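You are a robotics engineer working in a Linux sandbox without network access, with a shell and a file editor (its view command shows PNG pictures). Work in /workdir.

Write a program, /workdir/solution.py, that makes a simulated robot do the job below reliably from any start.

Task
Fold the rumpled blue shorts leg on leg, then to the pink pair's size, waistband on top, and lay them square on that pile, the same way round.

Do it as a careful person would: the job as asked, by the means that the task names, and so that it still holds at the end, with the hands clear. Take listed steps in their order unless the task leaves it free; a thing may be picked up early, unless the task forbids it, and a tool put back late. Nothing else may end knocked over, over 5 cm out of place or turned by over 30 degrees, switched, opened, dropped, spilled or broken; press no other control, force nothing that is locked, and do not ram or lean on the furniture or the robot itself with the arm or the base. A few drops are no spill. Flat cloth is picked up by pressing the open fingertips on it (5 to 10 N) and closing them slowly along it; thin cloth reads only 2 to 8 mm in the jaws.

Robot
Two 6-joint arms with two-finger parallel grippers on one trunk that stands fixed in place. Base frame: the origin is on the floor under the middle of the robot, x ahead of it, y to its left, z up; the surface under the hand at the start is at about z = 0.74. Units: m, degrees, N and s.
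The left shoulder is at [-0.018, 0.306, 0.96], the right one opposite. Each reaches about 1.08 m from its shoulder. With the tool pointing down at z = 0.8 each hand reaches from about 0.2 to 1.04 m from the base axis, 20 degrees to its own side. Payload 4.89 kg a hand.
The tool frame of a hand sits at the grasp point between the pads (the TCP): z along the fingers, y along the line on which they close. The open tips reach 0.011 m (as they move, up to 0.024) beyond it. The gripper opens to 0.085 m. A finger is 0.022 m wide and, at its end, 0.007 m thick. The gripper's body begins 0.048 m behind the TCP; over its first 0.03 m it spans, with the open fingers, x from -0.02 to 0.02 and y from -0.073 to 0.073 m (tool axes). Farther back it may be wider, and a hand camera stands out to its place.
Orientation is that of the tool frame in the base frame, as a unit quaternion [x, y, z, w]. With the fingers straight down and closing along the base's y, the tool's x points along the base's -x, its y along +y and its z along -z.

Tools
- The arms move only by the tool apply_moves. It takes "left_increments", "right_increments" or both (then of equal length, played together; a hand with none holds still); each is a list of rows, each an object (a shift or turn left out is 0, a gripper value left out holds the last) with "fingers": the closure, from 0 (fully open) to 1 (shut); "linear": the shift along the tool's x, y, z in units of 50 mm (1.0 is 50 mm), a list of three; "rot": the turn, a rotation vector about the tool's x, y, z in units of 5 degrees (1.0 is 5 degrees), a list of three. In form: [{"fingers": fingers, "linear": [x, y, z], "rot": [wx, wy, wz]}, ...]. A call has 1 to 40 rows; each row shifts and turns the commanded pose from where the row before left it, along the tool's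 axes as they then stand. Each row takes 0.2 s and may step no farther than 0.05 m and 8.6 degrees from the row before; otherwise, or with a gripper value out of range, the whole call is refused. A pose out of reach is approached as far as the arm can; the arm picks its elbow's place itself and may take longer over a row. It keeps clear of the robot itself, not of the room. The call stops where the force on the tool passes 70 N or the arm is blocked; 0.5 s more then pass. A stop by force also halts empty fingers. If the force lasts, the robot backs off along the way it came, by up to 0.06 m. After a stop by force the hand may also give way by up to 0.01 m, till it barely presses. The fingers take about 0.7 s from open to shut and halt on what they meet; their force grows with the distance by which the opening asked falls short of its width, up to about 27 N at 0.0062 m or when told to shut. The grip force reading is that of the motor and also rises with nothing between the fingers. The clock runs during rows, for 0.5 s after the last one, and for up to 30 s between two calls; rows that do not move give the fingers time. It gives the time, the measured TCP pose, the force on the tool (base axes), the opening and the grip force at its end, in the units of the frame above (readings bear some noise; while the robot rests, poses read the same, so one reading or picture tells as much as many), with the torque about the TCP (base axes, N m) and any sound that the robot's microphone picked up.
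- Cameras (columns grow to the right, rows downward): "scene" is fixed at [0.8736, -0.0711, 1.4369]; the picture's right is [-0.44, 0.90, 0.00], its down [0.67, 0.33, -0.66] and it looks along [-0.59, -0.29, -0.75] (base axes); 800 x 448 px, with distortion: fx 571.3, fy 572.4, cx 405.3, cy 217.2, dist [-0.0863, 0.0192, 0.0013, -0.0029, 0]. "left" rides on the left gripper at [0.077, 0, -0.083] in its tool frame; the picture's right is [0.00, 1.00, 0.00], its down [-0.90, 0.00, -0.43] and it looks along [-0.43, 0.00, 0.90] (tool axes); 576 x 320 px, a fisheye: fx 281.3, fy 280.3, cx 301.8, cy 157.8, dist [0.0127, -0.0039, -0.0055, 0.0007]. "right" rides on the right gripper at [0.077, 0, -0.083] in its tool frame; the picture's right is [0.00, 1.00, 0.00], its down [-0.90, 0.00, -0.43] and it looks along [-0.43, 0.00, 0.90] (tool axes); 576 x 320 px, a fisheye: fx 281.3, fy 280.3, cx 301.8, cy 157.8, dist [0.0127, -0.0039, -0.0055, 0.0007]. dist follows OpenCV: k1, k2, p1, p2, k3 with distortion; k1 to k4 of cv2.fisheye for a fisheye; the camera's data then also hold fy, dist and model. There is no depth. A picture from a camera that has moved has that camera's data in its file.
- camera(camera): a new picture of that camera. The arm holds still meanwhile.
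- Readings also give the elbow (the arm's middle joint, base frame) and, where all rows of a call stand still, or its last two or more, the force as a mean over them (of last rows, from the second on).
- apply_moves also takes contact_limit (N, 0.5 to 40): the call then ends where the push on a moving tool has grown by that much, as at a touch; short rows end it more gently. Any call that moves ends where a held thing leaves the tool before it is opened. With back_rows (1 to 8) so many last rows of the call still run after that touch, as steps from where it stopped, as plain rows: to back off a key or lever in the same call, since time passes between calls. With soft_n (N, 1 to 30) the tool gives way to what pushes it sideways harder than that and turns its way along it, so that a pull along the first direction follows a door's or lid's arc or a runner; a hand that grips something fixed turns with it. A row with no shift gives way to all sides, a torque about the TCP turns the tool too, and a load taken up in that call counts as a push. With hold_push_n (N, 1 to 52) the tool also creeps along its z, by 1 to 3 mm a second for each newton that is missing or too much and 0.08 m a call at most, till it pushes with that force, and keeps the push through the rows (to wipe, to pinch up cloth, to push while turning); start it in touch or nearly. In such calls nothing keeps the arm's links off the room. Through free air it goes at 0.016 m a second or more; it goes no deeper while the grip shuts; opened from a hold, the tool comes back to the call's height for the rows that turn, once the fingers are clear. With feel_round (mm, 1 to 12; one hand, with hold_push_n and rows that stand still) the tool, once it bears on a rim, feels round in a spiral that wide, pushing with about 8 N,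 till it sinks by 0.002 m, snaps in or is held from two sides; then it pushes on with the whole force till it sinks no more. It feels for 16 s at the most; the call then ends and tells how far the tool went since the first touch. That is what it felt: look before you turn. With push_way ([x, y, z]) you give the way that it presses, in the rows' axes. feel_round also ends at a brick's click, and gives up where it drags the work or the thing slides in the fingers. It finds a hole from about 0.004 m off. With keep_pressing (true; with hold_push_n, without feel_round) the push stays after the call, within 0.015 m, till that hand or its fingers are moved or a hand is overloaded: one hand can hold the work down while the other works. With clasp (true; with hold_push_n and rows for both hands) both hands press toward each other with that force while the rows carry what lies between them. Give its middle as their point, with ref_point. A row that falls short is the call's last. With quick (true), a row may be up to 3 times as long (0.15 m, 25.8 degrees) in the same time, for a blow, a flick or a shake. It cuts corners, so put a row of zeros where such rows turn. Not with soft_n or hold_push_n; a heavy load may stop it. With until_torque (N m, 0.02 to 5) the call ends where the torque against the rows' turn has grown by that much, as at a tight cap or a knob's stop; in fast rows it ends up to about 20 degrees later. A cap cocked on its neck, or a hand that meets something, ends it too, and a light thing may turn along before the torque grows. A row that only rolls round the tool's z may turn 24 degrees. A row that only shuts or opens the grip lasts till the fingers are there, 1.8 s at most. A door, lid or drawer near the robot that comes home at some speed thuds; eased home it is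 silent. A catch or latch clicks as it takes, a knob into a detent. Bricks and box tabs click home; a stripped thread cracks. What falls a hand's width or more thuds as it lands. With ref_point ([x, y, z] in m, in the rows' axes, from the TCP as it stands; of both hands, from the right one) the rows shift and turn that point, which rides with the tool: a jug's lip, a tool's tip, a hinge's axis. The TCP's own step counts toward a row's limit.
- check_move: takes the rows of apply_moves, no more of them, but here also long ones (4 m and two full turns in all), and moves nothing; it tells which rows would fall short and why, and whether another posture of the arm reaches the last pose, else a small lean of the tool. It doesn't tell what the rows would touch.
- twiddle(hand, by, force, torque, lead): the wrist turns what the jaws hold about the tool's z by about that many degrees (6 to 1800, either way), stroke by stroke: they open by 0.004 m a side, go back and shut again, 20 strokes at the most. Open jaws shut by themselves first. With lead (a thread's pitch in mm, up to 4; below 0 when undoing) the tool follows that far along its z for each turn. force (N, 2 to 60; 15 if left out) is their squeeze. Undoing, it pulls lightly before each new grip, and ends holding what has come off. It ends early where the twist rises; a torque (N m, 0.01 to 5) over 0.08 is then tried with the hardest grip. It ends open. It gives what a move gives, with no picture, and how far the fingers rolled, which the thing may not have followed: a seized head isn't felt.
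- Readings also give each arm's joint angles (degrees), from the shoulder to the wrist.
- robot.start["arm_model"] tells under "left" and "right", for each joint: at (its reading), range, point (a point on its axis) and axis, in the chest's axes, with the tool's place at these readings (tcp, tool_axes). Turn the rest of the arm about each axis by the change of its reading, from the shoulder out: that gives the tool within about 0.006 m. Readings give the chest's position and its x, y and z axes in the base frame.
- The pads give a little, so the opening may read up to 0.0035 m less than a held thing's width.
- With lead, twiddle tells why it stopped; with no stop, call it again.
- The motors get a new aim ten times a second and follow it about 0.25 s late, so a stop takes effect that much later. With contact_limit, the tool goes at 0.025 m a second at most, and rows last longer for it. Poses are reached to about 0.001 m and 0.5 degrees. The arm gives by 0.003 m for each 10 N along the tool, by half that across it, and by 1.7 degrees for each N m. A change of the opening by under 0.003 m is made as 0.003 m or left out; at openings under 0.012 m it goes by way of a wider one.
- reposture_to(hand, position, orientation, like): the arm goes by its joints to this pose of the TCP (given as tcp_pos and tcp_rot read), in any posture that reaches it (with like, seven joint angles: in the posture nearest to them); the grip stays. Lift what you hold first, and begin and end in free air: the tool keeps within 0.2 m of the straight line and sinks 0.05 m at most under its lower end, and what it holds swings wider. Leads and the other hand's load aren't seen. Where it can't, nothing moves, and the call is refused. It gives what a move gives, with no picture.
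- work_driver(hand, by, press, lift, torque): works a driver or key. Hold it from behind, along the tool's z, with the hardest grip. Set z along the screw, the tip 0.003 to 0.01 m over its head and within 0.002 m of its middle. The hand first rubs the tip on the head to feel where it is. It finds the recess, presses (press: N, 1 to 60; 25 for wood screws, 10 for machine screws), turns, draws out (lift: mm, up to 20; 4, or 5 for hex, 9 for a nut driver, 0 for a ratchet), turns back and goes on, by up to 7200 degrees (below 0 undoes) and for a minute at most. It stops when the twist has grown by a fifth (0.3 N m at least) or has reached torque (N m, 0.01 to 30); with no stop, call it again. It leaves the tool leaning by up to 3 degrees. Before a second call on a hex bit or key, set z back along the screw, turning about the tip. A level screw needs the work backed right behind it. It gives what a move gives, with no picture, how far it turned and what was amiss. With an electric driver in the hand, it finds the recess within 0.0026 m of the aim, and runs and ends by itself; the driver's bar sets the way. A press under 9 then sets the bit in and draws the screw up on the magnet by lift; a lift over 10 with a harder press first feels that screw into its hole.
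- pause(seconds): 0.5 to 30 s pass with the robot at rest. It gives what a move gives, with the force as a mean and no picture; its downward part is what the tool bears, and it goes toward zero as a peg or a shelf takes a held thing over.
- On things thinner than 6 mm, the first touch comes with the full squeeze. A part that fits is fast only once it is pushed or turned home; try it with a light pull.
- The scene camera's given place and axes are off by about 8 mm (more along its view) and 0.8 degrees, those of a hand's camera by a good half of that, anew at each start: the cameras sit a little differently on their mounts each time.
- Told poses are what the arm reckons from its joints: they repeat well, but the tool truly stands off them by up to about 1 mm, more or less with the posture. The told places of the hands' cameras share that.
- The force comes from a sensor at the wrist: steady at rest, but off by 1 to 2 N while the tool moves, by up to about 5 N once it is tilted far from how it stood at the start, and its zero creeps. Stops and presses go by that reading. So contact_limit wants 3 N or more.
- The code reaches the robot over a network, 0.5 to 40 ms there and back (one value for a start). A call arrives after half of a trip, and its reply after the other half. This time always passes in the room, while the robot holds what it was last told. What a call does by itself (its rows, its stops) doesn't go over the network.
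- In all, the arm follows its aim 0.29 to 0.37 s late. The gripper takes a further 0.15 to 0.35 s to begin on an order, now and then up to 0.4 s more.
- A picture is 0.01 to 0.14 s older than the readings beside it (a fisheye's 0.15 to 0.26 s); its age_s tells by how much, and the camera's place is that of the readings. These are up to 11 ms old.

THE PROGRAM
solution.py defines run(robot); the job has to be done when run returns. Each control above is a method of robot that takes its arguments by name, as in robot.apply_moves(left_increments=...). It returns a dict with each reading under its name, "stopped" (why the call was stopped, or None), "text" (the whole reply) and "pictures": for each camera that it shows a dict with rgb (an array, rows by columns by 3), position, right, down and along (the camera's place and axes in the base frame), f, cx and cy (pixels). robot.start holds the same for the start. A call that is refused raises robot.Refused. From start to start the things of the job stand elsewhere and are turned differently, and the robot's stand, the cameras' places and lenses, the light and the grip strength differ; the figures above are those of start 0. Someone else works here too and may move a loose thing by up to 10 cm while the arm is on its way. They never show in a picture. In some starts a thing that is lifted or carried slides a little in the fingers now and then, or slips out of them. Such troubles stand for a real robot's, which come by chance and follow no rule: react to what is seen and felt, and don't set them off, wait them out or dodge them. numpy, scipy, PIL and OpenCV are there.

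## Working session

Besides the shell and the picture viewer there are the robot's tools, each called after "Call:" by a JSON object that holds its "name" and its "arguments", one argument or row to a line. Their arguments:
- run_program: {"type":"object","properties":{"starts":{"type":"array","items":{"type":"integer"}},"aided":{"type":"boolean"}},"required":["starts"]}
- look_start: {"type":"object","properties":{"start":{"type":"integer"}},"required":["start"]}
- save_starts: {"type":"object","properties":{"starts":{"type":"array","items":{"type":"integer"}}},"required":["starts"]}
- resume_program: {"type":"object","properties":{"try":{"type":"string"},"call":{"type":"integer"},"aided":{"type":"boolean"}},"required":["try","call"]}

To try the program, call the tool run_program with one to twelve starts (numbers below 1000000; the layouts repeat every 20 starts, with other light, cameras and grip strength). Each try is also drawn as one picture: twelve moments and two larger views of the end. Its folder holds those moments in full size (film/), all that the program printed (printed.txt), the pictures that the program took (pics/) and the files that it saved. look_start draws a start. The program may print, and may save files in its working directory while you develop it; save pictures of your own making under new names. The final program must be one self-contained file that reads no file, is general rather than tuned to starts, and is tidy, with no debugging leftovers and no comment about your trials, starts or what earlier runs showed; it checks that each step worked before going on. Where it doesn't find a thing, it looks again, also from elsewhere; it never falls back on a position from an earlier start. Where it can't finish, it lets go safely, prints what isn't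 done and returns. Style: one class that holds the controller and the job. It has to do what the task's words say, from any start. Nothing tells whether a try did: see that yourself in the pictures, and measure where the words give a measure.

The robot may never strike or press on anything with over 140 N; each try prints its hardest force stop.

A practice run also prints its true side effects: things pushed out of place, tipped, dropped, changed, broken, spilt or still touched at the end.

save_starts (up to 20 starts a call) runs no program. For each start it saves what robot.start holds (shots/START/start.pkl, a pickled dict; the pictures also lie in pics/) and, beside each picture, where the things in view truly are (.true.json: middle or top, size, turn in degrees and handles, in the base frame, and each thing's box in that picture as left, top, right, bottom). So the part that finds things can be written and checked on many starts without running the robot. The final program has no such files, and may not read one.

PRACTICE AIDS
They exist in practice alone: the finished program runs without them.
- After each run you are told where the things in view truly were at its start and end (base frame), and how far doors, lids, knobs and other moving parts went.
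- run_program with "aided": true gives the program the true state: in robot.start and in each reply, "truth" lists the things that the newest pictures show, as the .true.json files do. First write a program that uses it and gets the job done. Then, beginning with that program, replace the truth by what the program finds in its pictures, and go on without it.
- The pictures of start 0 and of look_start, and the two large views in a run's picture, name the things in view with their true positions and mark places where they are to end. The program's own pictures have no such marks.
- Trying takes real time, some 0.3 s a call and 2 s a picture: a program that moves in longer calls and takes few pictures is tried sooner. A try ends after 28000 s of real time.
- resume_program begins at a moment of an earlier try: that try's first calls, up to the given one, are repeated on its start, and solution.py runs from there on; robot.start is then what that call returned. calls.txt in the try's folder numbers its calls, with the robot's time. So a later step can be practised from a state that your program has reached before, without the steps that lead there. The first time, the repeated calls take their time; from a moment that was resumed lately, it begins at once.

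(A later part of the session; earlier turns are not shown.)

Call:
{"name": "run_program", "arguments": {
  "starts": [0,18,6,7,5,9,4,1,2,3,11,8],
  "aided": true
}}

```text
start 0: the program ran to its end; ended at 217 s after 117 calls; force stops 0; side effects: none; picture: runs/010_start0/film.png
truly, at the start (base frame, m): blue shorts middle [0.58, -0.301, 0.762], its own corners (two of the hem, then the upper outer ends) [[0.577, -0.32, 0.741], [0.613, -0.212, 0.741], [0.501, -0.314, 0.778], [0.668, -0.246, 0.741]], the middle of its top edge [0.614, -0.246, 0.741], 28% lying open; white miniature middle [0.569, 0.107, 0.768], turned -84.0 degrees; teal miniature middle [0.505, 0.107, 0.768], turned -86.0 degrees; orange miniature middle [0.633, 0.107, 0.768], turned -95.0 degrees; folded pink shorts middle [0.522, -0.766, 0.764], turned -89.0 degrees; red miniature middle [0.569, 0.171, 0.768], turned -89.0 degrees; purple miniature middle [0.505, 0.171, 0.768], turned -91.0 degrees; folded grey shorts middle [0.504, -0.781, 0.748], turned -91.0 degrees; blue miniature middle [0.633, 0.171, 0.768], turned -87.0 degrees; ribboned lid middle [0.402, 0.17, 0.769], turned 0.0 degrees; pink miniature middle [0.569, 0.235, 0.768], turned -94.0 degrees; yellow miniature middle [0.505, 0.235, 0.768], turned -96.0 degrees; green miniature middle [0.633, 0.235, 0.768], turned -92.0 degrees
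truly, at the end (base frame, m): blue shorts middle [0.619, -0.723, 0.778], its own corners (two of the hem, then the upper outer ends) [[0.562, -0.853, 0.773], [0.709, -0.644, 0.746], [0.815, -0.656, 0.751], [0.605, -0.904, 0.769]], the middle of its top edge [0.712, -0.767, 0.743], 32% lying open; folded pink shorts middle [0.522, -0.766, 0.764], turned -89.0 degrees; folded grey shorts middle [0.504, -0.781, 0.748], turned -91.0 degrees; yellow miniature middle [0.505, 0.235, 0.768], turned -96.0 degrees; ribboned lid middle [0.402, 0.17, 0.769], turned 0.0 degrees; purple miniature middle [0.505, 0.171, 0.768], turned -91.0 degrees; red miniature middle [0.569, 0.171, 0.768], turned -89.0 degrees; teal miniature middle [0.505, 0.107, 0.768], turned -86.0 degrees; blue miniature middle [0.633, 0.171, 0.768], turned -87.0 degrees; white miniature middle [0.569, 0.107, 0.768], turned -84.0 degrees

start 18: the program ran to its end; ended at 745 s after 357 calls; force stops 0; side effects: none; picture: runs/010_start18/film.png
truly, at the start (base frame, m): blue shorts middle [0.738, 0.023, 0.762], its own corners (two of the hem, then the upper outer ends) [[0.735, 0.004, 0.741], [0.773, 0.111, 0.741], [0.659, 0.011, 0.778], [0.827, 0.077, 0.741]], the middle of its top edge [0.773, 0.077, 0.741], 28% lying open; folded pink shorts middle [0.722, -0.466, 0.764], turned -89.0 degrees; folded grey shorts middle [0.704, -0.481, 0.748], turned -91.0 degrees; ribboned lid middle [0.602, 0.47, 0.769], turned 0.0 degrees; teal miniature middle [0.705, 0.407, 0.768], turned -86.0 degrees
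truly, at the end (base frame, m): blue shorts middle [0.696, -0.006, 0.753], its own corners (two of the hem, then the upper outer ends) [[0.586, -0.265, 0.748], [0.564, 0.305, 0.757], [0.908, 0.139, 0.748], [0.783, -0.132, 0.741]], the middle of its top edge [0.871, -0.039, 0.749], 53% lying open; teal miniature middle [0.705, 0.407, 0.768], turned -86.0 degrees; ribboned lid middle [0.602, 0.47, 0.769], turned 0.0 degrees; purple miniature middle [0.705, 0.471, 0.768], turned -91.0 degrees; white miniature middle [0.769, 0.407, 0.768], turned -84.0 degrees; folded pink shorts middle [0.722, -0.466, 0.764], turned -89.0 degrees; folded grey shorts middle [0.704, -0.481, 0.748], turned -91.0 degrees; red miniature middle [0.769, 0.471, 0.768], turned -89.0 degrees; yellow miniature middle [0.705, 0.535, 0.768], turned -96.0 degrees; orange miniature middle [0.833, 0.407, 0.768], turned -95.0 degrees; pink miniature middle [0.769, 0.535, 0.768], turned -94.0 degrees; blue miniature middle [0.833, 0.471, 0.768], turned -87.0 degrees; green miniature middle [0.833, 0.535, 0.768], turned -92.0 degrees

start 6: the program ran to its end; ended at 306 s after 168 calls; force stops 13, the hardest at 129 N; side effects: none; picture: runs/010_start6/film.png
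truly, at the start (base frame, m): blue shorts middle [0.515, 0.039, 0.762], its own corners (two of the hem, then the upper outer ends) [[0.511, 0.02, 0.741], [0.554, 0.125, 0.741], [0.436, 0.031, 0.778], [0.606, 0.088, 0.741]], the middle of its top edge [0.552, 0.091, 0.741], 28% lying open; orange miniature middle [0.533, 0.507, 0.768], turned -95.0 degrees; white miniature middle [0.469, 0.507, 0.768], turned -84.0 degrees; blue miniature middle [0.533, 0.571, 0.768], turned -87.0 degrees; teal miniature middle [0.405, 0.507, 0.768], turned -86.0 degrees; red miniature middle [0.469, 0.571, 0.768], turned -89.0 degrees; folded pink shorts middle [0.422, -0.366, 0.764], turned -89.0 degrees; purple miniature middle [0.405, 0.571, 0.768], turned -91.0 degrees; green miniature middle [0.533, 0.635, 0.768], turned -92.0 degrees; folded grey shorts middle [0.404, -0.381, 0.748], turned -91.0 degrees; pink miniature middle [0.469, 0.635, 0.768], turned -94.0 degrees
truly, at the end (base frame, m): blue shorts middle [0.852, 0.179, 0.77], its own corners (two of the hem, then the upper outer ends) [[0.837, 0.325, 0.743], [0.835, -0.055, 0.741], [0.783, -0.003, 0.777], [0.838, 0.244, 0.852]], the middle of its top edge [0.856, 0.153, 0.815], 19% lying open; red miniature middle [0.469, 0.571, 0.768], turned -89.0 degrees; purple miniature middle [0.405, 0.571, 0.768], turned -91.0 degrees; pink miniature middle [0.469, 0.635, 0.768], turned -94.0 degrees; yellow miniature middle [0.405, 0.635, 0.768], turned -96.0 degrees; white miniature middle [0.469, 0.507, 0.768], turned -84.0 degrees; blue miniature middle [0.533, 0.571, 0.768], turned -87.0 degrees; teal miniature middle [0.405, 0.507, 0.768], turned -86.0 degrees; green miniature middle [0.533, 0.635, 0.768], turned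 -92.0 degrees; orange miniature middle [0.533, 0.507, 0.768], turned -95.0 degrees; ribboned lid middle [0.302, 0.57, 0.769], turned 0.0 degrees

start 7: the program ran to its end; ended at 320 s after 159 calls; force stops 0; side effects: none; picture: runs/010_start7/film.png
truly, at the start (base frame, m): blue shorts middle [0.664, 0.021, 0.762], its own corners (two of the hem, then the upper outer ends) [[0.653, 0.005, 0.741], [0.731, 0.088, 0.741], [0.587, 0.042, 0.778], [0.767, 0.034, 0.741]], the middle of its top edge [0.717, 0.056, 0.741], 28% lying open; folded pink shorts middle [0.622, -0.466, 0.764], turned -89.0 degrees; folded grey shorts middle [0.604, -0.481, 0.748], turned -91.0 degrees; teal miniature middle [0.605, 0.407, 0.768], turned -86.0 degrees; white miniature middle [0.669, 0.407, 0.768], turned -84.0 degrees; ribboned lid middle [0.502, 0.47, 0.769], turned 0.0 degrees; orange miniature middle [0.733, 0.407, 0.768], turned -95.0 degrees; purple miniature middle [0.605, 0.471, 0.768], turned -91.0 degrees
truly, at the end (base frame, m): blue shorts middle [0.686, -0.422, 0.782], its own corners (two of the hem, then the upper outer ends) [[0.753, -0.517, 0.758], [0.864, -0.359, 0.745], [0.833, -0.334, 0.756], [0.609, -0.545, 0.784]], the middle of its top edge [0.712, -0.451, 0.827], 31% lying open; folded pink shorts middle [0.622, -0.466, 0.764], turned -89.0 degrees; folded grey shorts middle [0.604, -0.481, 0.748], turned -91.0 degrees; ribboned lid middle [0.502, 0.47, 0.769], turned 0.0 degrees; purple miniature middle [0.605, 0.471, 0.768], turned -91.0 degrees; yellow miniature middle [0.605, 0.535, 0.768], turned -96.0 degrees; teal miniature middle [0.605, 0.407, 0.768], turned -86.0 degrees; red miniature middle [0.669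, 0.471, 0.768], turned -89.0 degrees; pink miniature middle [0.669, 0.535, 0.768], turned -94.0 degrees; white miniature middle [0.669, 0.407, 0.768], turned -84.0 degrees

start 5: the program ran to its end; ended at 212 s after 114 calls; force stops 0; side effects: none; picture: runs/010_start5/film.png
truly, at the start (base frame, m): blue shorts middle [0.63, -0.298, 0.762], its own corners (two of the hem, then the upper outer ends) [[0.623, -0.317, 0.741], [0.678, -0.217, 0.741], [0.55, -0.298, 0.778], [0.726, -0.259, 0.741]], the middle of its top edge [0.672, -0.25, 0.741], 28% lying open; folded pink shorts middle [0.572, -0.716, 0.764], turned -89.0 degrees; folded grey shorts middle [0.554, -0.731, 0.748], turned -91.0 degrees; teal miniature middle [0.555, 0.157, 0.768], turned -86.0 degrees; ribboned lid middle [0.452, 0.22, 0.769], turned 0.0 degrees; white miniature middle [0.619, 0.157, 0.768], turned -84.0 degrees; purple miniature middle [0.555, 0.221, 0.768], turned -91.0 degrees; red miniature middle [0.619, 0.221, 0.768], turned -89.0 degrees; orange miniature middle [0.683, 0.157, 0.768], turned -95.0 degrees; yellow miniature middle [0.555, 0.285, 0.768], turned -96.0 degrees; blue miniature middle [0.683, 0.221, 0.768], turned -87.0 degrees
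truly, at the end (base frame, m): blue shorts middle [0.568, -0.731, 0.792], its own corners (two of the hem, then the upper outer ends) [[0.753, -0.785, 0.75], [0.662, -0.757, 0.805], [0.7, -0.609, 0.777], [0.533, -0.754, 0.839]], the middle of its top edge [0.532, -0.647, 0.796], 24% lying open; folded pink shorts middle [0.572, -0.716, 0.764], turned -89.0 degrees; folded grey shorts middle [0.554, -0.731, 0.748], turned -91.0 degrees; ribboned lid middle [0.452, 0.22, 0.769], turned 0.0 degrees; yellow miniature middle [0.555, 0.285, 0.768], turned -96.0 degrees; purple miniature middle [0.555, 0.221, 0.768], turned -91.0 degrees; pink miniature middle [0.619, 0.285, 0.768], turned -94.0 degrees; teal miniature middle [0.555, 0.157, 0.768], turned -86.0 degrees; red miniature middle [0.619, 0.221, 0.768], turned -89.0 degrees; white miniature middle [0.619, 0.157, 0.768], turned -84.0 degrees; green miniature middle [0.683, 0.285, 0.768], turned -92.0 degrees; blue miniature middle [0.683, 0.221, 0.768], turned -87.0 degrees

start 9: the program ran to its end; ended at 217 s after 119 calls; force stops 0; side effects: none; picture: runs/010_start9/film.png
truly, at the start (base frame, m): blue shorts middle [0.622, 0.051, 0.762], its own corners (two of the hem, then the upper outer ends) [[0.622, 0.031, 0.741], [0.645, 0.142, 0.741], [0.546, 0.028, 0.778], [0.703, 0.115, 0.741]], the middle of its top edge [0.649, 0.108, 0.741], 28% lying open; folded pink shorts middle [0.572, -0.416, 0.764], turned -89.0 degrees; orange miniature middle [0.683, 0.457, 0.768], turned -95.0 degrees; folded grey shorts middle [0.554, -0.431, 0.748], turned -91.0 degrees; white miniature middle [0.619, 0.457, 0.768], turned -84.0 degrees; teal miniature middle [0.555, 0.457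, 0.768], turned -86.0 degrees; blue miniature middle [0.683, 0.521, 0.768], turned -87.0 degrees; red miniature middle [0.619, 0.521, 0.768], turned -89.0 degrees; purple miniature middle [0.555, 0.521, 0.768], turned -91.0 degrees; green miniature middle [0.683, 0.585, 0.768], turned -92.0 degrees; ribboned lid middle [0.452, 0.52, 0.769], turned 0.0 degrees; pink miniature middle [0.619, 0.585, 0.768], turned -94.0 degrees; yellow miniature middle [0.555, 0.585, 0.768], turned -96.0 degrees
truly, at the end (base frame, m): blue shorts middle [0.619, -0.387, 0.784], its own corners (two of the hem, then the upper outer ends) [[0.689, -0.457, 0.774], [0.67, -0.176, 0.744], [0.697, -0.469, 0.743], [0.61, -0.489, 0.791]], the middle of its top edge [0.661, -0.436, 0.791], 32% lying open; folded pink shorts middle [0.572, -0.416, 0.764], turned -89.0 degrees; folded grey shorts middle [0.554, -0.431, 0.748], turned -91.0 degrees; ribboned lid middle [0.452, 0.52, 0.769], turned 0.0 degrees; purple miniature middle [0.555, 0.521, 0.768], turned -91.0 degrees; yellow miniature middle [0.555, 0.585, 0.768], turned -96.0 degrees; teal miniature middle [0.555, 0.457, 0.768], turned -86.0 degrees; red miniature middle [0.619, 0.521, 0.768], turned -89.0 degrees; pink miniature middle [0.619, 0.585, 0.768], turned -94.0 degrees; white miniature middle [0.619, 0.457, 0.768], turned -84.0 degrees; blue miniature middle [0.683, 0.521, 0.768], turned -87.0 degrees; green miniature middle [0.683, 0.585, 0.768], turned -92.0 degrees; orange miniature middle [0.683, 0.457, 0.768], turned -95.0 degrees

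start 4: the program ran to its end; ended at 514 s after 258 calls; force stops 5, the hardest at 79 N; side effects: none; picture: runs/010_start4/film.png
truly, at the start (base frame, m): blue shorts middle [0.452, -0.114, 0.762], its own corners (two of the hem, then the upper outer ends) [[0.455, -0.133, 0.741], [0.459, -0.019, 0.741], [0.381, -0.149, 0.778], [0.52, -0.036, 0.741]], the middle of its top edge [0.469, -0.052, 0.741], 28% lying open; orange miniature middle [0.533, 0.307, 0.768], turned -95.0 degrees; white miniature middle [0.469, 0.307, 0.768], turned -84.0 degrees; folded pink shorts middle [0.422, -0.566, 0.764], turned -89.0 degrees; teal miniature middle [0.405, 0.307, 0.768], turned -86.0 degrees; blue miniature middle [0.533, 0.371, 0.768], turned -87.0 degrees; folded grey shorts middle [0.404, -0.581, 0.748], turned -91.0 degrees; red miniature middle [0.469, 0.371, 0.768], turned -89.0 degrees; purple miniature middle [0.405, 0.371, 0.768], turned -91.0 degrees; green miniature middle [0.533, 0.435, 0.768], turned -92.0 degrees; pink miniature middle [0.469, 0.435, 0.768], turned -94.0 degrees
truly, at the end (base frame, m): blue shorts middle [0.566, -0.164, 0.752], its own corners (two of the hem, then the upper outer ends) [[0.731, -0.265, 0.743], [0.725, -0.249, 0.787], [0.366, -0.22, 0.781], [0.371, -0.218, 0.758]], the middle of its top edge [0.323, -0.073, 0.744], 45% lying open; folded pink shorts middle [0.421, -0.568, 0.764], turned -90.0 degrees; folded grey shorts middle [0.404, -0.581, 0.748], turned -91.0 degrees

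start 1: the program ran to its end; ended at 238 s after 117 calls; force stops 1, the hardest at 70 N; side effects: none; picture: runs/010_start1/film.png
truly, at the start (base frame, m): blue shorts middle [0.495, -0.09, 0.762], its own corners (two of the hem, then the upper outer ends) [[0.492, -0.109, 0.741], [0.53, -0.002, 0.741], [0.416, -0.102, 0.778], [0.584, -0.036, 0.741]], the middle of its top edge [0.53, -0.036, 0.741], 28% lying open; folded pink shorts middle [0.422, -0.566, 0.764], turned -89.0 degrees; folded grey shorts middle [0.404, -0.58, 0.748], turned -91.0 degrees; orange miniature middle [0.533, 0.307, 0.768], turned -95.0 degrees; white miniature middle [0.469, 0.307, 0.768], turned -84.0 degrees; teal miniature middle [0.405, 0.307, 0.768], turned -86.0 degrees; blue miniature middle [0.533, 0.371, 0.768], turned -87.0 degrees; red miniature middle [0.469, 0.371, 0.768], turned -89.0 degrees
truly, at the end (base frame, m): blue shorts middle [0.47, -0.611, 0.783], its own corners (two of the hem, then the upper outer ends) [[0.566, -0.676, 0.741], [0.616, -0.487, 0.742], [0.587, -0.69, 0.746], [0.417, -0.704, 0.783]], the middle of its top edge [0.484, -0.647, 0.78], 30% lying open; folded pink shorts middle [0.422, -0.566, 0.764], turned -89.0 degrees; folded grey shorts middle [0.404, -0.58, 0.748], turned -91.0 degrees; red miniature middle [0.469, 0.371, 0.768], turned -89.0 degrees; purple miniature middle [0.405, 0.371, 0.768], turned -91.0 degrees; white miniature middle [0.469, 0.307, 0.768], turned -84.0 degrees; blue miniature middle [0.533, 0.371, 0.768], turned -87.0 degrees; teal miniature middle [0.405, 0.307, 0.768], turned -86.0 degrees; orange miniature middle [0.533, 0.307, 0.768], turned -95.0 degrees; ribboned lid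 middle [0.302, 0.37, 0.769], turned 0.0 degrees

start 2: the program ran to its end; ended at 215 s after 117 calls; force stops 0; side effects: none; picture: runs/010_start2/film.png
truly, at the start (base frame, m): blue shorts middle [0.498, -0.071, 0.762], its own corners (two of the hem, then the upper outer ends) [[0.49, -0.089, 0.741], [0.55, 0.008, 0.741], [0.418, -0.067, 0.778], [0.595, -0.037, 0.741]], the middle of its top edge [0.542, -0.026, 0.741], 28% lying open; white miniature middle [0.519, 0.307, 0.768], turned -84.0 degrees; orange miniature middle [0.583, 0.307, 0.768], turned -95.0 degrees; teal miniature middle [0.455, 0.307, 0.768], turned -86.0 degrees; folded pink shorts middle [0.472, -0.566, 0.764], turned -89.0 degrees; red miniature middle [0.519, 0.371, 0.768], turned -89.0 degrees; blue miniature middle [0.583, 0.371, 0.768], turned -87.0 degrees; purple miniature middle [0.455, 0.371, 0.768], turned -91.0 degrees; folded grey shorts middle [0.454, -0.58, 0.748], turned -91.0 degrees; ribboned lid middle [0.352, 0.37, 0.769], turned 0.0 degrees; pink miniature middle [0.519, 0.435, 0.768], turned -94.0 degrees; green miniature middle [0.583, 0.435, 0.768], turned -92.0 degrees; yellow miniature middle [0.455, 0.435, 0.768], turned -96.0 degrees
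truly, at the end (base frame, m): blue shorts middle [0.45, -0.551, 0.792], its own corners (two of the hem, then the upper outer ends) [[0.491, -0.625, 0.776], [0.523, -0.596, 0.778], [0.578, -0.636, 0.773], [0.572, -0.603, 0.788]], the middle of its top edge [0.611, -0.448, 0.779], 24% lying open; folded pink shorts middle [0.472, -0.566, 0.764], turned -89.0 degrees; folded grey shorts middle [0.454, -0.58, 0.748], turned -91.0 degrees; purple miniature middle [0.455, 0.371, 0.768], turned -91.0 degrees; ribboned lid middle [0.352, 0.37, 0.769], turned 0.0 degrees; red miniature middle [0.519, 0.371, 0.768], turned -89.0 degrees; teal miniature middle [0.455, 0.307, 0.768], turned -86.0 degrees; white miniature middle [0.519, 0.307, 0.768], turned -84.0 degrees; blue miniature middle [0.583, 0.371, 0.768], turned -87.0 degrees; orange miniature middle [0.583, 0.307, 0.768], turned -95.0 degrees

start 3: the program ran to its end; ended at 211 s after 114 calls; force stops 0; side effects: none; picture: runs/010_start3/film.png
truly, at the start (base frame, m): blue shorts middle [0.509, -0.177, 0.762], its own corners (two of the hem, then the upper outer ends) [[0.503, -0.196, 0.741], [0.553, -0.093, 0.741], [0.429, -0.18, 0.778], [0.603, -0.134, 0.741]], the middle of its top edge [0.549, -0.127, 0.741], 28% lying open; white miniature middle [0.569, 0.207, 0.768], turned -84.0 degrees; teal miniature middle [0.505, 0.207, 0.768], turned -86.0 degrees; folded pink shorts middle [0.522, -0.666, 0.764], turned -89.0 degrees; orange miniature middle [0.633, 0.207, 0.768], turned -95.0 degrees; folded grey shorts middle [0.504, -0.68, 0.748], turned -91.0 degrees; red miniature middle [0.569, 0.271, 0.768], turned -89.0 degrees; purple miniature middle [0.505, 0.271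, 0.768], turned -91.0 degrees; blue miniature middle [0.633, 0.271, 0.768], turned -87.0 degrees; ribboned lid middle [0.402, 0.27, 0.769], turned 0.0 degrees; pink miniature middle [0.569, 0.335, 0.768], turned -94.0 degrees; yellow miniature middle [0.505, 0.335, 0.768], turned -96.0 degrees; green miniature middle [0.633, 0.335, 0.768], turned -92.0 degrees
truly, at the end (base frame, m): blue shorts middle [0.579, -0.663, 0.785], its own corners (two of the hem, then the upper outer ends) [[0.63, -0.746, 0.767], [0.673, -0.591, 0.746], [0.646, -0.773, 0.746], [0.585, -0.717, 0.793]], the middle of its top edge [0.63, -0.647, 0.773], 27% lying open; folded pink shorts middle [0.522, -0.666, 0.764], turned -89.0 degrees; folded grey shorts middle [0.504, -0.68, 0.748], turned -91.0 degrees; ribboned lid middle [0.402, 0.27, 0.769], turned 0.0 degrees; purple miniature middle [0.505, 0.271, 0.768], turned -91.0 degrees; yellow miniature middle [0.505, 0.335, 0.768], turned -96.0 degrees; teal miniature middle [0.505, 0.207, 0.768], turned -86.0 degrees; red miniature middle [0.569, 0.271, 0.768], turned -89.0 degrees; pink miniature middle [0.569, 0.335, 0.768], turned -94.0 degrees; white miniature middle [0.569, 0.207, 0.768], turned -84.0 degrees; blue miniature middle [0.633, 0.271, 0.768], turned -87.0 degrees; green miniature middle [0.633, 0.335, 0.768], turned -92.0 degrees; orange miniature middle [0.633, 0.207, 0.768], turned -95.0 degrees

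start 11: the program ran to its end; ended at 419 s after 206 calls; force stops 0; side effects: none; picture: runs/010_start11/film.png
truly, at the start (base frame, m): blue shorts middle [0.576, -0.175, 0.762], its own corners (two of the hem, then the upper outer ends) [[0.568, -0.193, 0.741], [0.632, -0.099, 0.741], [0.497, -0.167, 0.778], [0.676, -0.146, 0.741]], the middle of its top edge [0.624, -0.132, 0.741], 28% lying open; folded pink shorts middle [0.572, -0.666, 0.764], turned -89.0 degrees; teal miniature middle [0.555, 0.207, 0.768], turned -86.0 degrees; folded grey shorts middle [0.554, -0.681, 0.748], turned -91.0 degrees; white miniature middle [0.619, 0.207, 0.768], turned -84.0 degrees; orange miniature middle [0.683, 0.207, 0.768], turned -95.0 degrees; purple miniature middle [0.555, 0.271, 0.768], turned -91.0 degrees; red miniature middle [0.619, 0.271, 0.768], turned -89.0 degrees; ribboned lid middle [0.452, 0.27, 0.769], turned 0.0 degrees; blue miniature middle [0.683, 0.271, 0.768], turned -87.0 degrees; yellow miniature middle [0.555, 0.335, 0.768], turned -96.0 degrees; pink miniature middle [0.619, 0.335, 0.768], turned -94.0 degrees; green miniature middle [0.683, 0.335, 0.768], turned -92.0 degrees
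truly, at the end (base frame, m): blue shorts middle [0.567, -0.648, 0.792], its own corners (two of the hem, then the upper outer ends) [[0.661, -0.653, 0.785], [0.616, -0.708, 0.777], [0.664, -0.697, 0.814], [0.712, -0.737, 0.787]], the middle of its top edge [0.673, -0.596, 0.775], 21% lying open; folded pink shorts middle [0.572, -0.666, 0.764], turned -89.0 degrees; folded grey shorts middle [0.554, -0.681, 0.748], turned -91.0 degrees; ribboned lid middle [0.452, 0.27, 0.769], turned 0.0 degrees; purple miniature middle [0.555, 0.271, 0.768], turned -91.0 degrees; yellow miniature middle [0.555, 0.335, 0.768], turned -96.0 degrees; teal miniature middle [0.555, 0.207, 0.768], turned -86.0 degrees; red miniature middle [0.619, 0.271, 0.768], turned -89.0 degrees; pink miniature middle [0.619, 0.335, 0.768], turned -94.0 degrees; white miniature middle [0.619, 0.207, 0.768], turned -84.0 degrees; blue miniature middle [0.683, 0.271, 0.768], turned -87.0 degrees; green miniature middle [0.683, 0.335, 0.768], turned -92.0 degrees

start 8: the program ran to its end; ended at 460 s after 236 calls; force stops 0; side effects: none; picture: runs/010_start8/film.png
truly, at the start (base frame, m): blue shorts middle [0.671, -0.003, 0.762], its own corners (two of the hem, then the upper outer ends) [[0.668, -0.022, 0.741], [0.706, 0.085, 0.741], [0.592, -0.015, 0.778], [0.76, 0.051, 0.741]], the middle of its top edge [0.705, 0.051, 0.741], 28% lying open; white miniature middle [0.669, 0.407, 0.768], turned -84.0 degrees; orange miniature middle [0.733, 0.407, 0.768], turned -95.0 degrees; teal miniature middle [0.605, 0.407, 0.768], turned -86.0 degrees; folded pink shorts middle [0.622, -0.466, 0.764], turned -89.0 degrees; red miniature middle [0.669, 0.471,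 0.768], turned -89.0 degrees; blue miniature middle [0.733, 0.471, 0.768], turned -87.0 degrees; folded grey shorts middle [0.604, -0.481, 0.748], turned -91.0 degrees; purple miniature middle [0.605, 0.471, 0.768], turned -91.0 degrees; ribboned lid middle [0.502, 0.47, 0.769], turned 0.0 degrees; pink miniature middle [0.669, 0.535, 0.768], turned -94.0 degrees; green miniature middle [0.733, 0.535, 0.768], turned -92.0 degrees; yellow miniature middle [0.605, 0.535, 0.768], turned -96.0 degrees
truly, at the end (base frame, m): blue shorts middle [0.644, 0.041, 0.747], its own corners (two of the hem, then the upper outer ends) [[0.779, -0.171, 0.744], [0.885, 0.316, 0.742], [0.431, 0.211, 0.761], [0.431, -0.14, 0.76]], the middle of its top edge [0.429, 0.024, 0.741], 80% lying open; teal miniature middle [0.605, 0.407, 0.768], turned -86.0 degrees; ribboned lid middle [0.502, 0.47, 0.769], turned 0.0 degrees; white miniature middle [0.669, 0.407, 0.768], turned -84.0 degrees; purple miniature middle [0.605, 0.471, 0.768], turned -91.0 degrees; red miniature middle [0.669, 0.471, 0.768], turned -89.0 degrees; orange miniature middle [0.733, 0.407, 0.768], turned -95.0 degrees; folded pink shorts middle [0.622, -0.466, 0.764], turned -89.0 degrees; yellow miniature middle [0.605, 0.535, 0.768], turned -96.0 degrees; folded grey shorts middle [0.604, -0.481, 0.748], turned -91.0 degrees; blue miniature middle [0.733, 0.471, 0.768], turned -87.0 degrees; pink miniature middle [0.669, 0.535, 0.768], turned -94.0 degrees
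```

```bash
cd /workdir && for d in runs/010_*; do echo $d $(cd $d; ls v*.png); done; cat dev/mont.py
```

```text
runs/010_start0 v009_heap.png v021_tail.png v037_tail.png v053_open.png v071_flat.png v083_leg.png v096_folded.png v117_end.png
runs/010_start1 v009_heap.png v021_tail.png v037_tail.png v053_open.png v071_flat.png v083_leg.png v096_folded.png v117_end.png
runs/010_start11 v009_heap.png v022_tail.png v037_tail.png v053_open.png v066_tail.png v082_tail.png v098_open.png v110_tail.png v127_tail.png v143_open.png v162_flat.png v174_leg.png v187_folded.png v206_end.png
runs/010_start18 v009_heap.png v021_tail.png v037_tail.png v052_open.png v065_tail.png v081_tail.png v096_open.png v109_tail.png v124_tail.png v140_open.png v152_tail.png v168_tail.png v183_open.png v195_tail.png v211_tail.png v226_open.png v238_tail.png v254_tail.png v269_open.png v282_tail.png v299_tail.png v315_open.png v328_tail.png v345_tail.png
runs/010_start2 v009_heap.png v022_tail.png v037_tail.png v054_open.png v071_flat.png v083_leg.png v096_folded.png v117_end.png
runs/010_start3 v009_heap.png v021_tail.png v037_tail.png v053_open.png v070_flat.png v082_leg.png v095_folded.png v114_end.png
runs/010_start4 v009_heap.png v022_tail.png v039_tail.png v055_open.png v074_flat.png v089_heap.png v103_tail.png v119_tail.png v136_open.png v149_tail.png v165_tail.png v181_open.png v195_tail.png v212_tail.png v229_open.png v248_flat.png
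runs/010_start5 v009_heap.png v021_tail.png v036_tail.png v051_open.png v070_flat.png v081_leg.png v094_folded.png v114_end.png
runs/010_start6 v009_heap.png v021_tail.png v036_tail.png v052_open.png v069_flat.png v086_heap.png v103_heap.png v120_heap.png v137_heap.png v154_heap.png
runs/010_start7 v009_heap.png v022_tail.png v038_tail.png v054_open.png v067_tail.png v083_tail.png v099_open.png v115_flat.png v126_leg.png v138_folded.png v159_end.png
runs/010_start8 v009_heap.png v022_tail.png v037_tail.png v052_open.png v065_tail.png v081_tail.png v096_open.png v109_tail.png v125_tail.png v141_open.png v162_flat.png v182_flat.png v201_flat.png v220_flat.png
runs/010_start9 v009_heap.png v022_tail.png v039_tail.png v055_open.png v074_flat.png v086_leg.png v099_folded.png v119_end.png
import cv2,numpy as np,sys
def mont(files,cols,scale=1.0,out='m.png'):
    ims=[cv2.imread(f) if isinstance(f,str) else f for f in files]
    h=max(i.shape[0] for i in ims);w=max(i.shape[1] for i in ims)
    rows=(len(ims)+cols-1)//cols
    M=np.zeros((rows*h,cols*w,3),np.uint8)
    for k,i in enumerate(ims):
        M[k//cols*h:k//cols*h+i.shape[0],k%cols*w:k%cols*w+i.shape[1]]=i
        cv2.putText(M,str(k) if not isinstance(files[k],str) else files[k][-30:],(k%cols*w+5,k//cols*h+20),0,0.6,(0,255,255),2)
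    if scale!=1: M=cv2.resize(M,None,fx=scale,fy=scale,interpolation=cv2.INTER_AREA if scale<1 else cv2.INTER_CUBIC)
    cv2.imwrite(out,M)
if __name__=='__main__':
    mont(sys.argv[4:],int(sys.argv[2]),float(sys.argv[3]),sys.argv[1])
```

```bash
cd /workdir && python3 dev/mont.py dev/m1.png 4 0.9 $(for s in 0 1 2 3; do ls runs/010_start$s/v*{open,flat,leg,folded}.png | sort; done) && python3 dev/mont.py dev/m2.png 4 0.9 $(for s in 5 9 7 11; do ls runs/010_start$s/v*{open,flat,leg,folded}.png | sort | tail -4; done)
```

```text
(no output)
```

View /workdir/dev/m1.png

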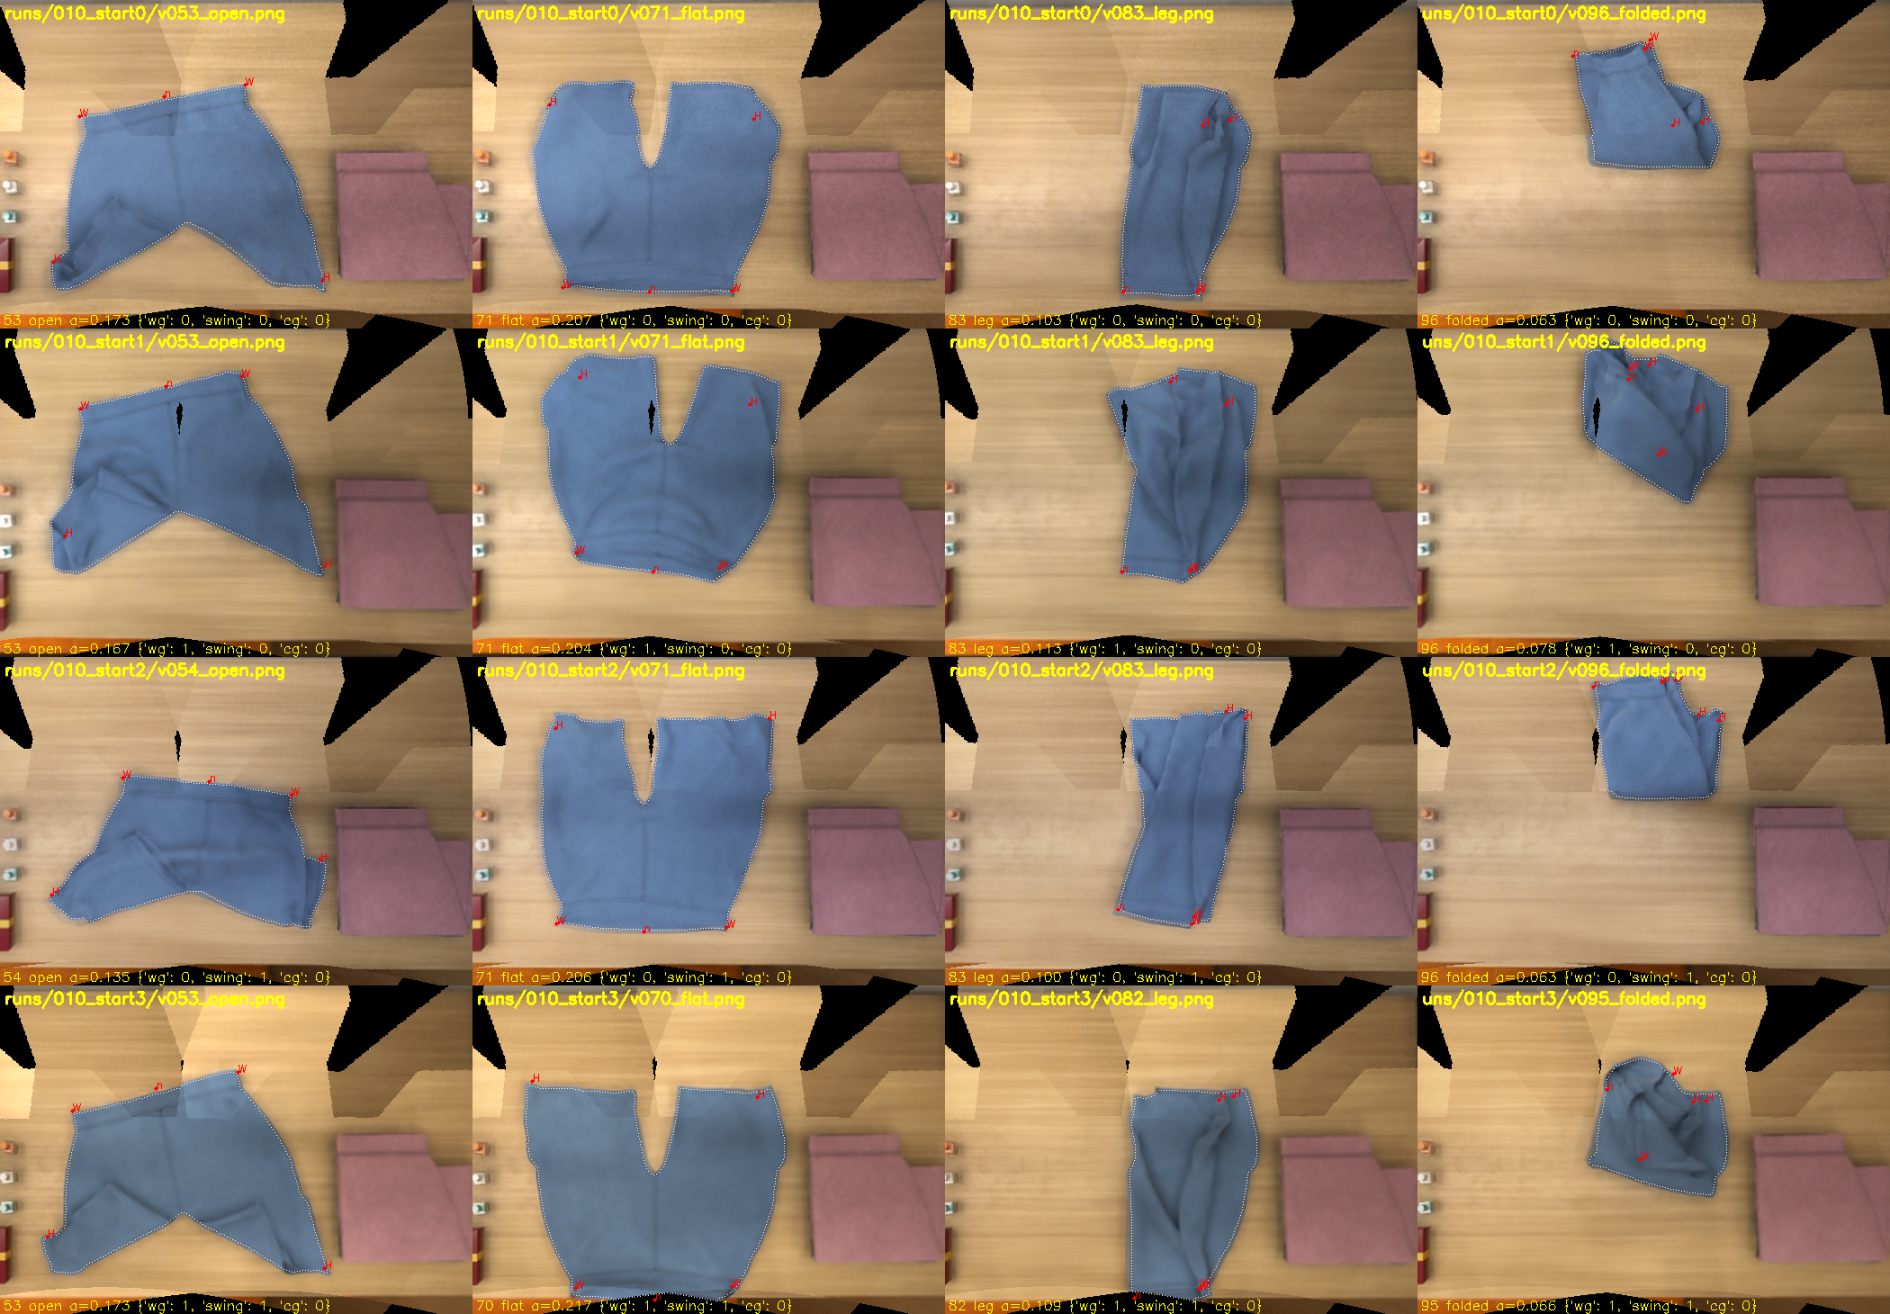

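View /workdir/dev/m2.png

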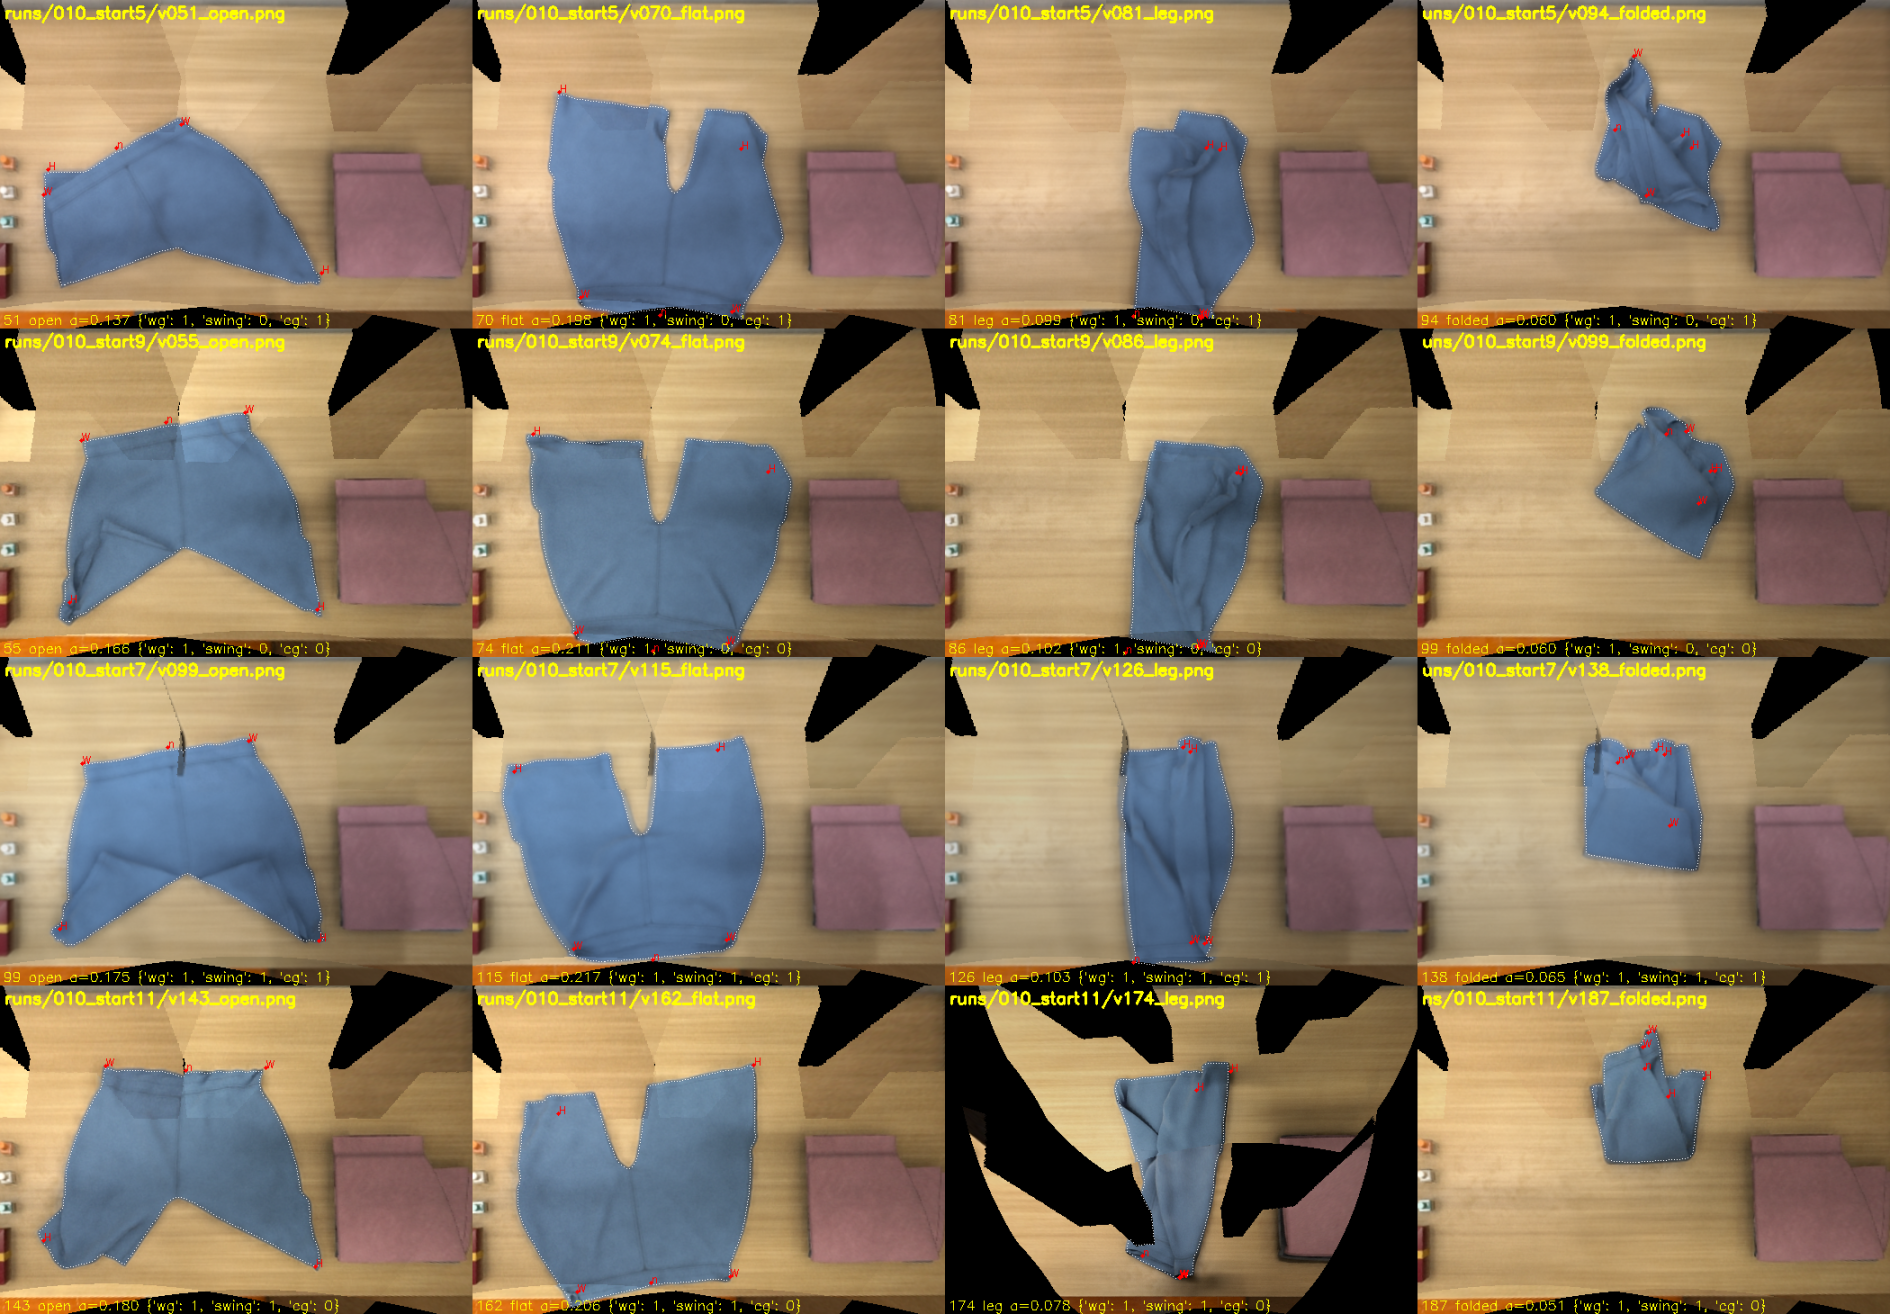

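```bash
cd /workdir && python3 dev/mont.py dev/m1.png 5 0.75 $(for s in 18 8 4 6; do ls runs/010_start$s/v*{open,flat,leg,folded}.png 2>/dev/null| sort; done) runs/010_start4/v089_heap.png runs/010_start6/v086_heap.png && python3 dev/mont.py dev/m2.png 4 0.8 runs/010_start*/v*_end.png; sed -n '/^\[54 /,$p' runs/010_start2/log.txt | cut -c1-260
```

```text
(no output)
```

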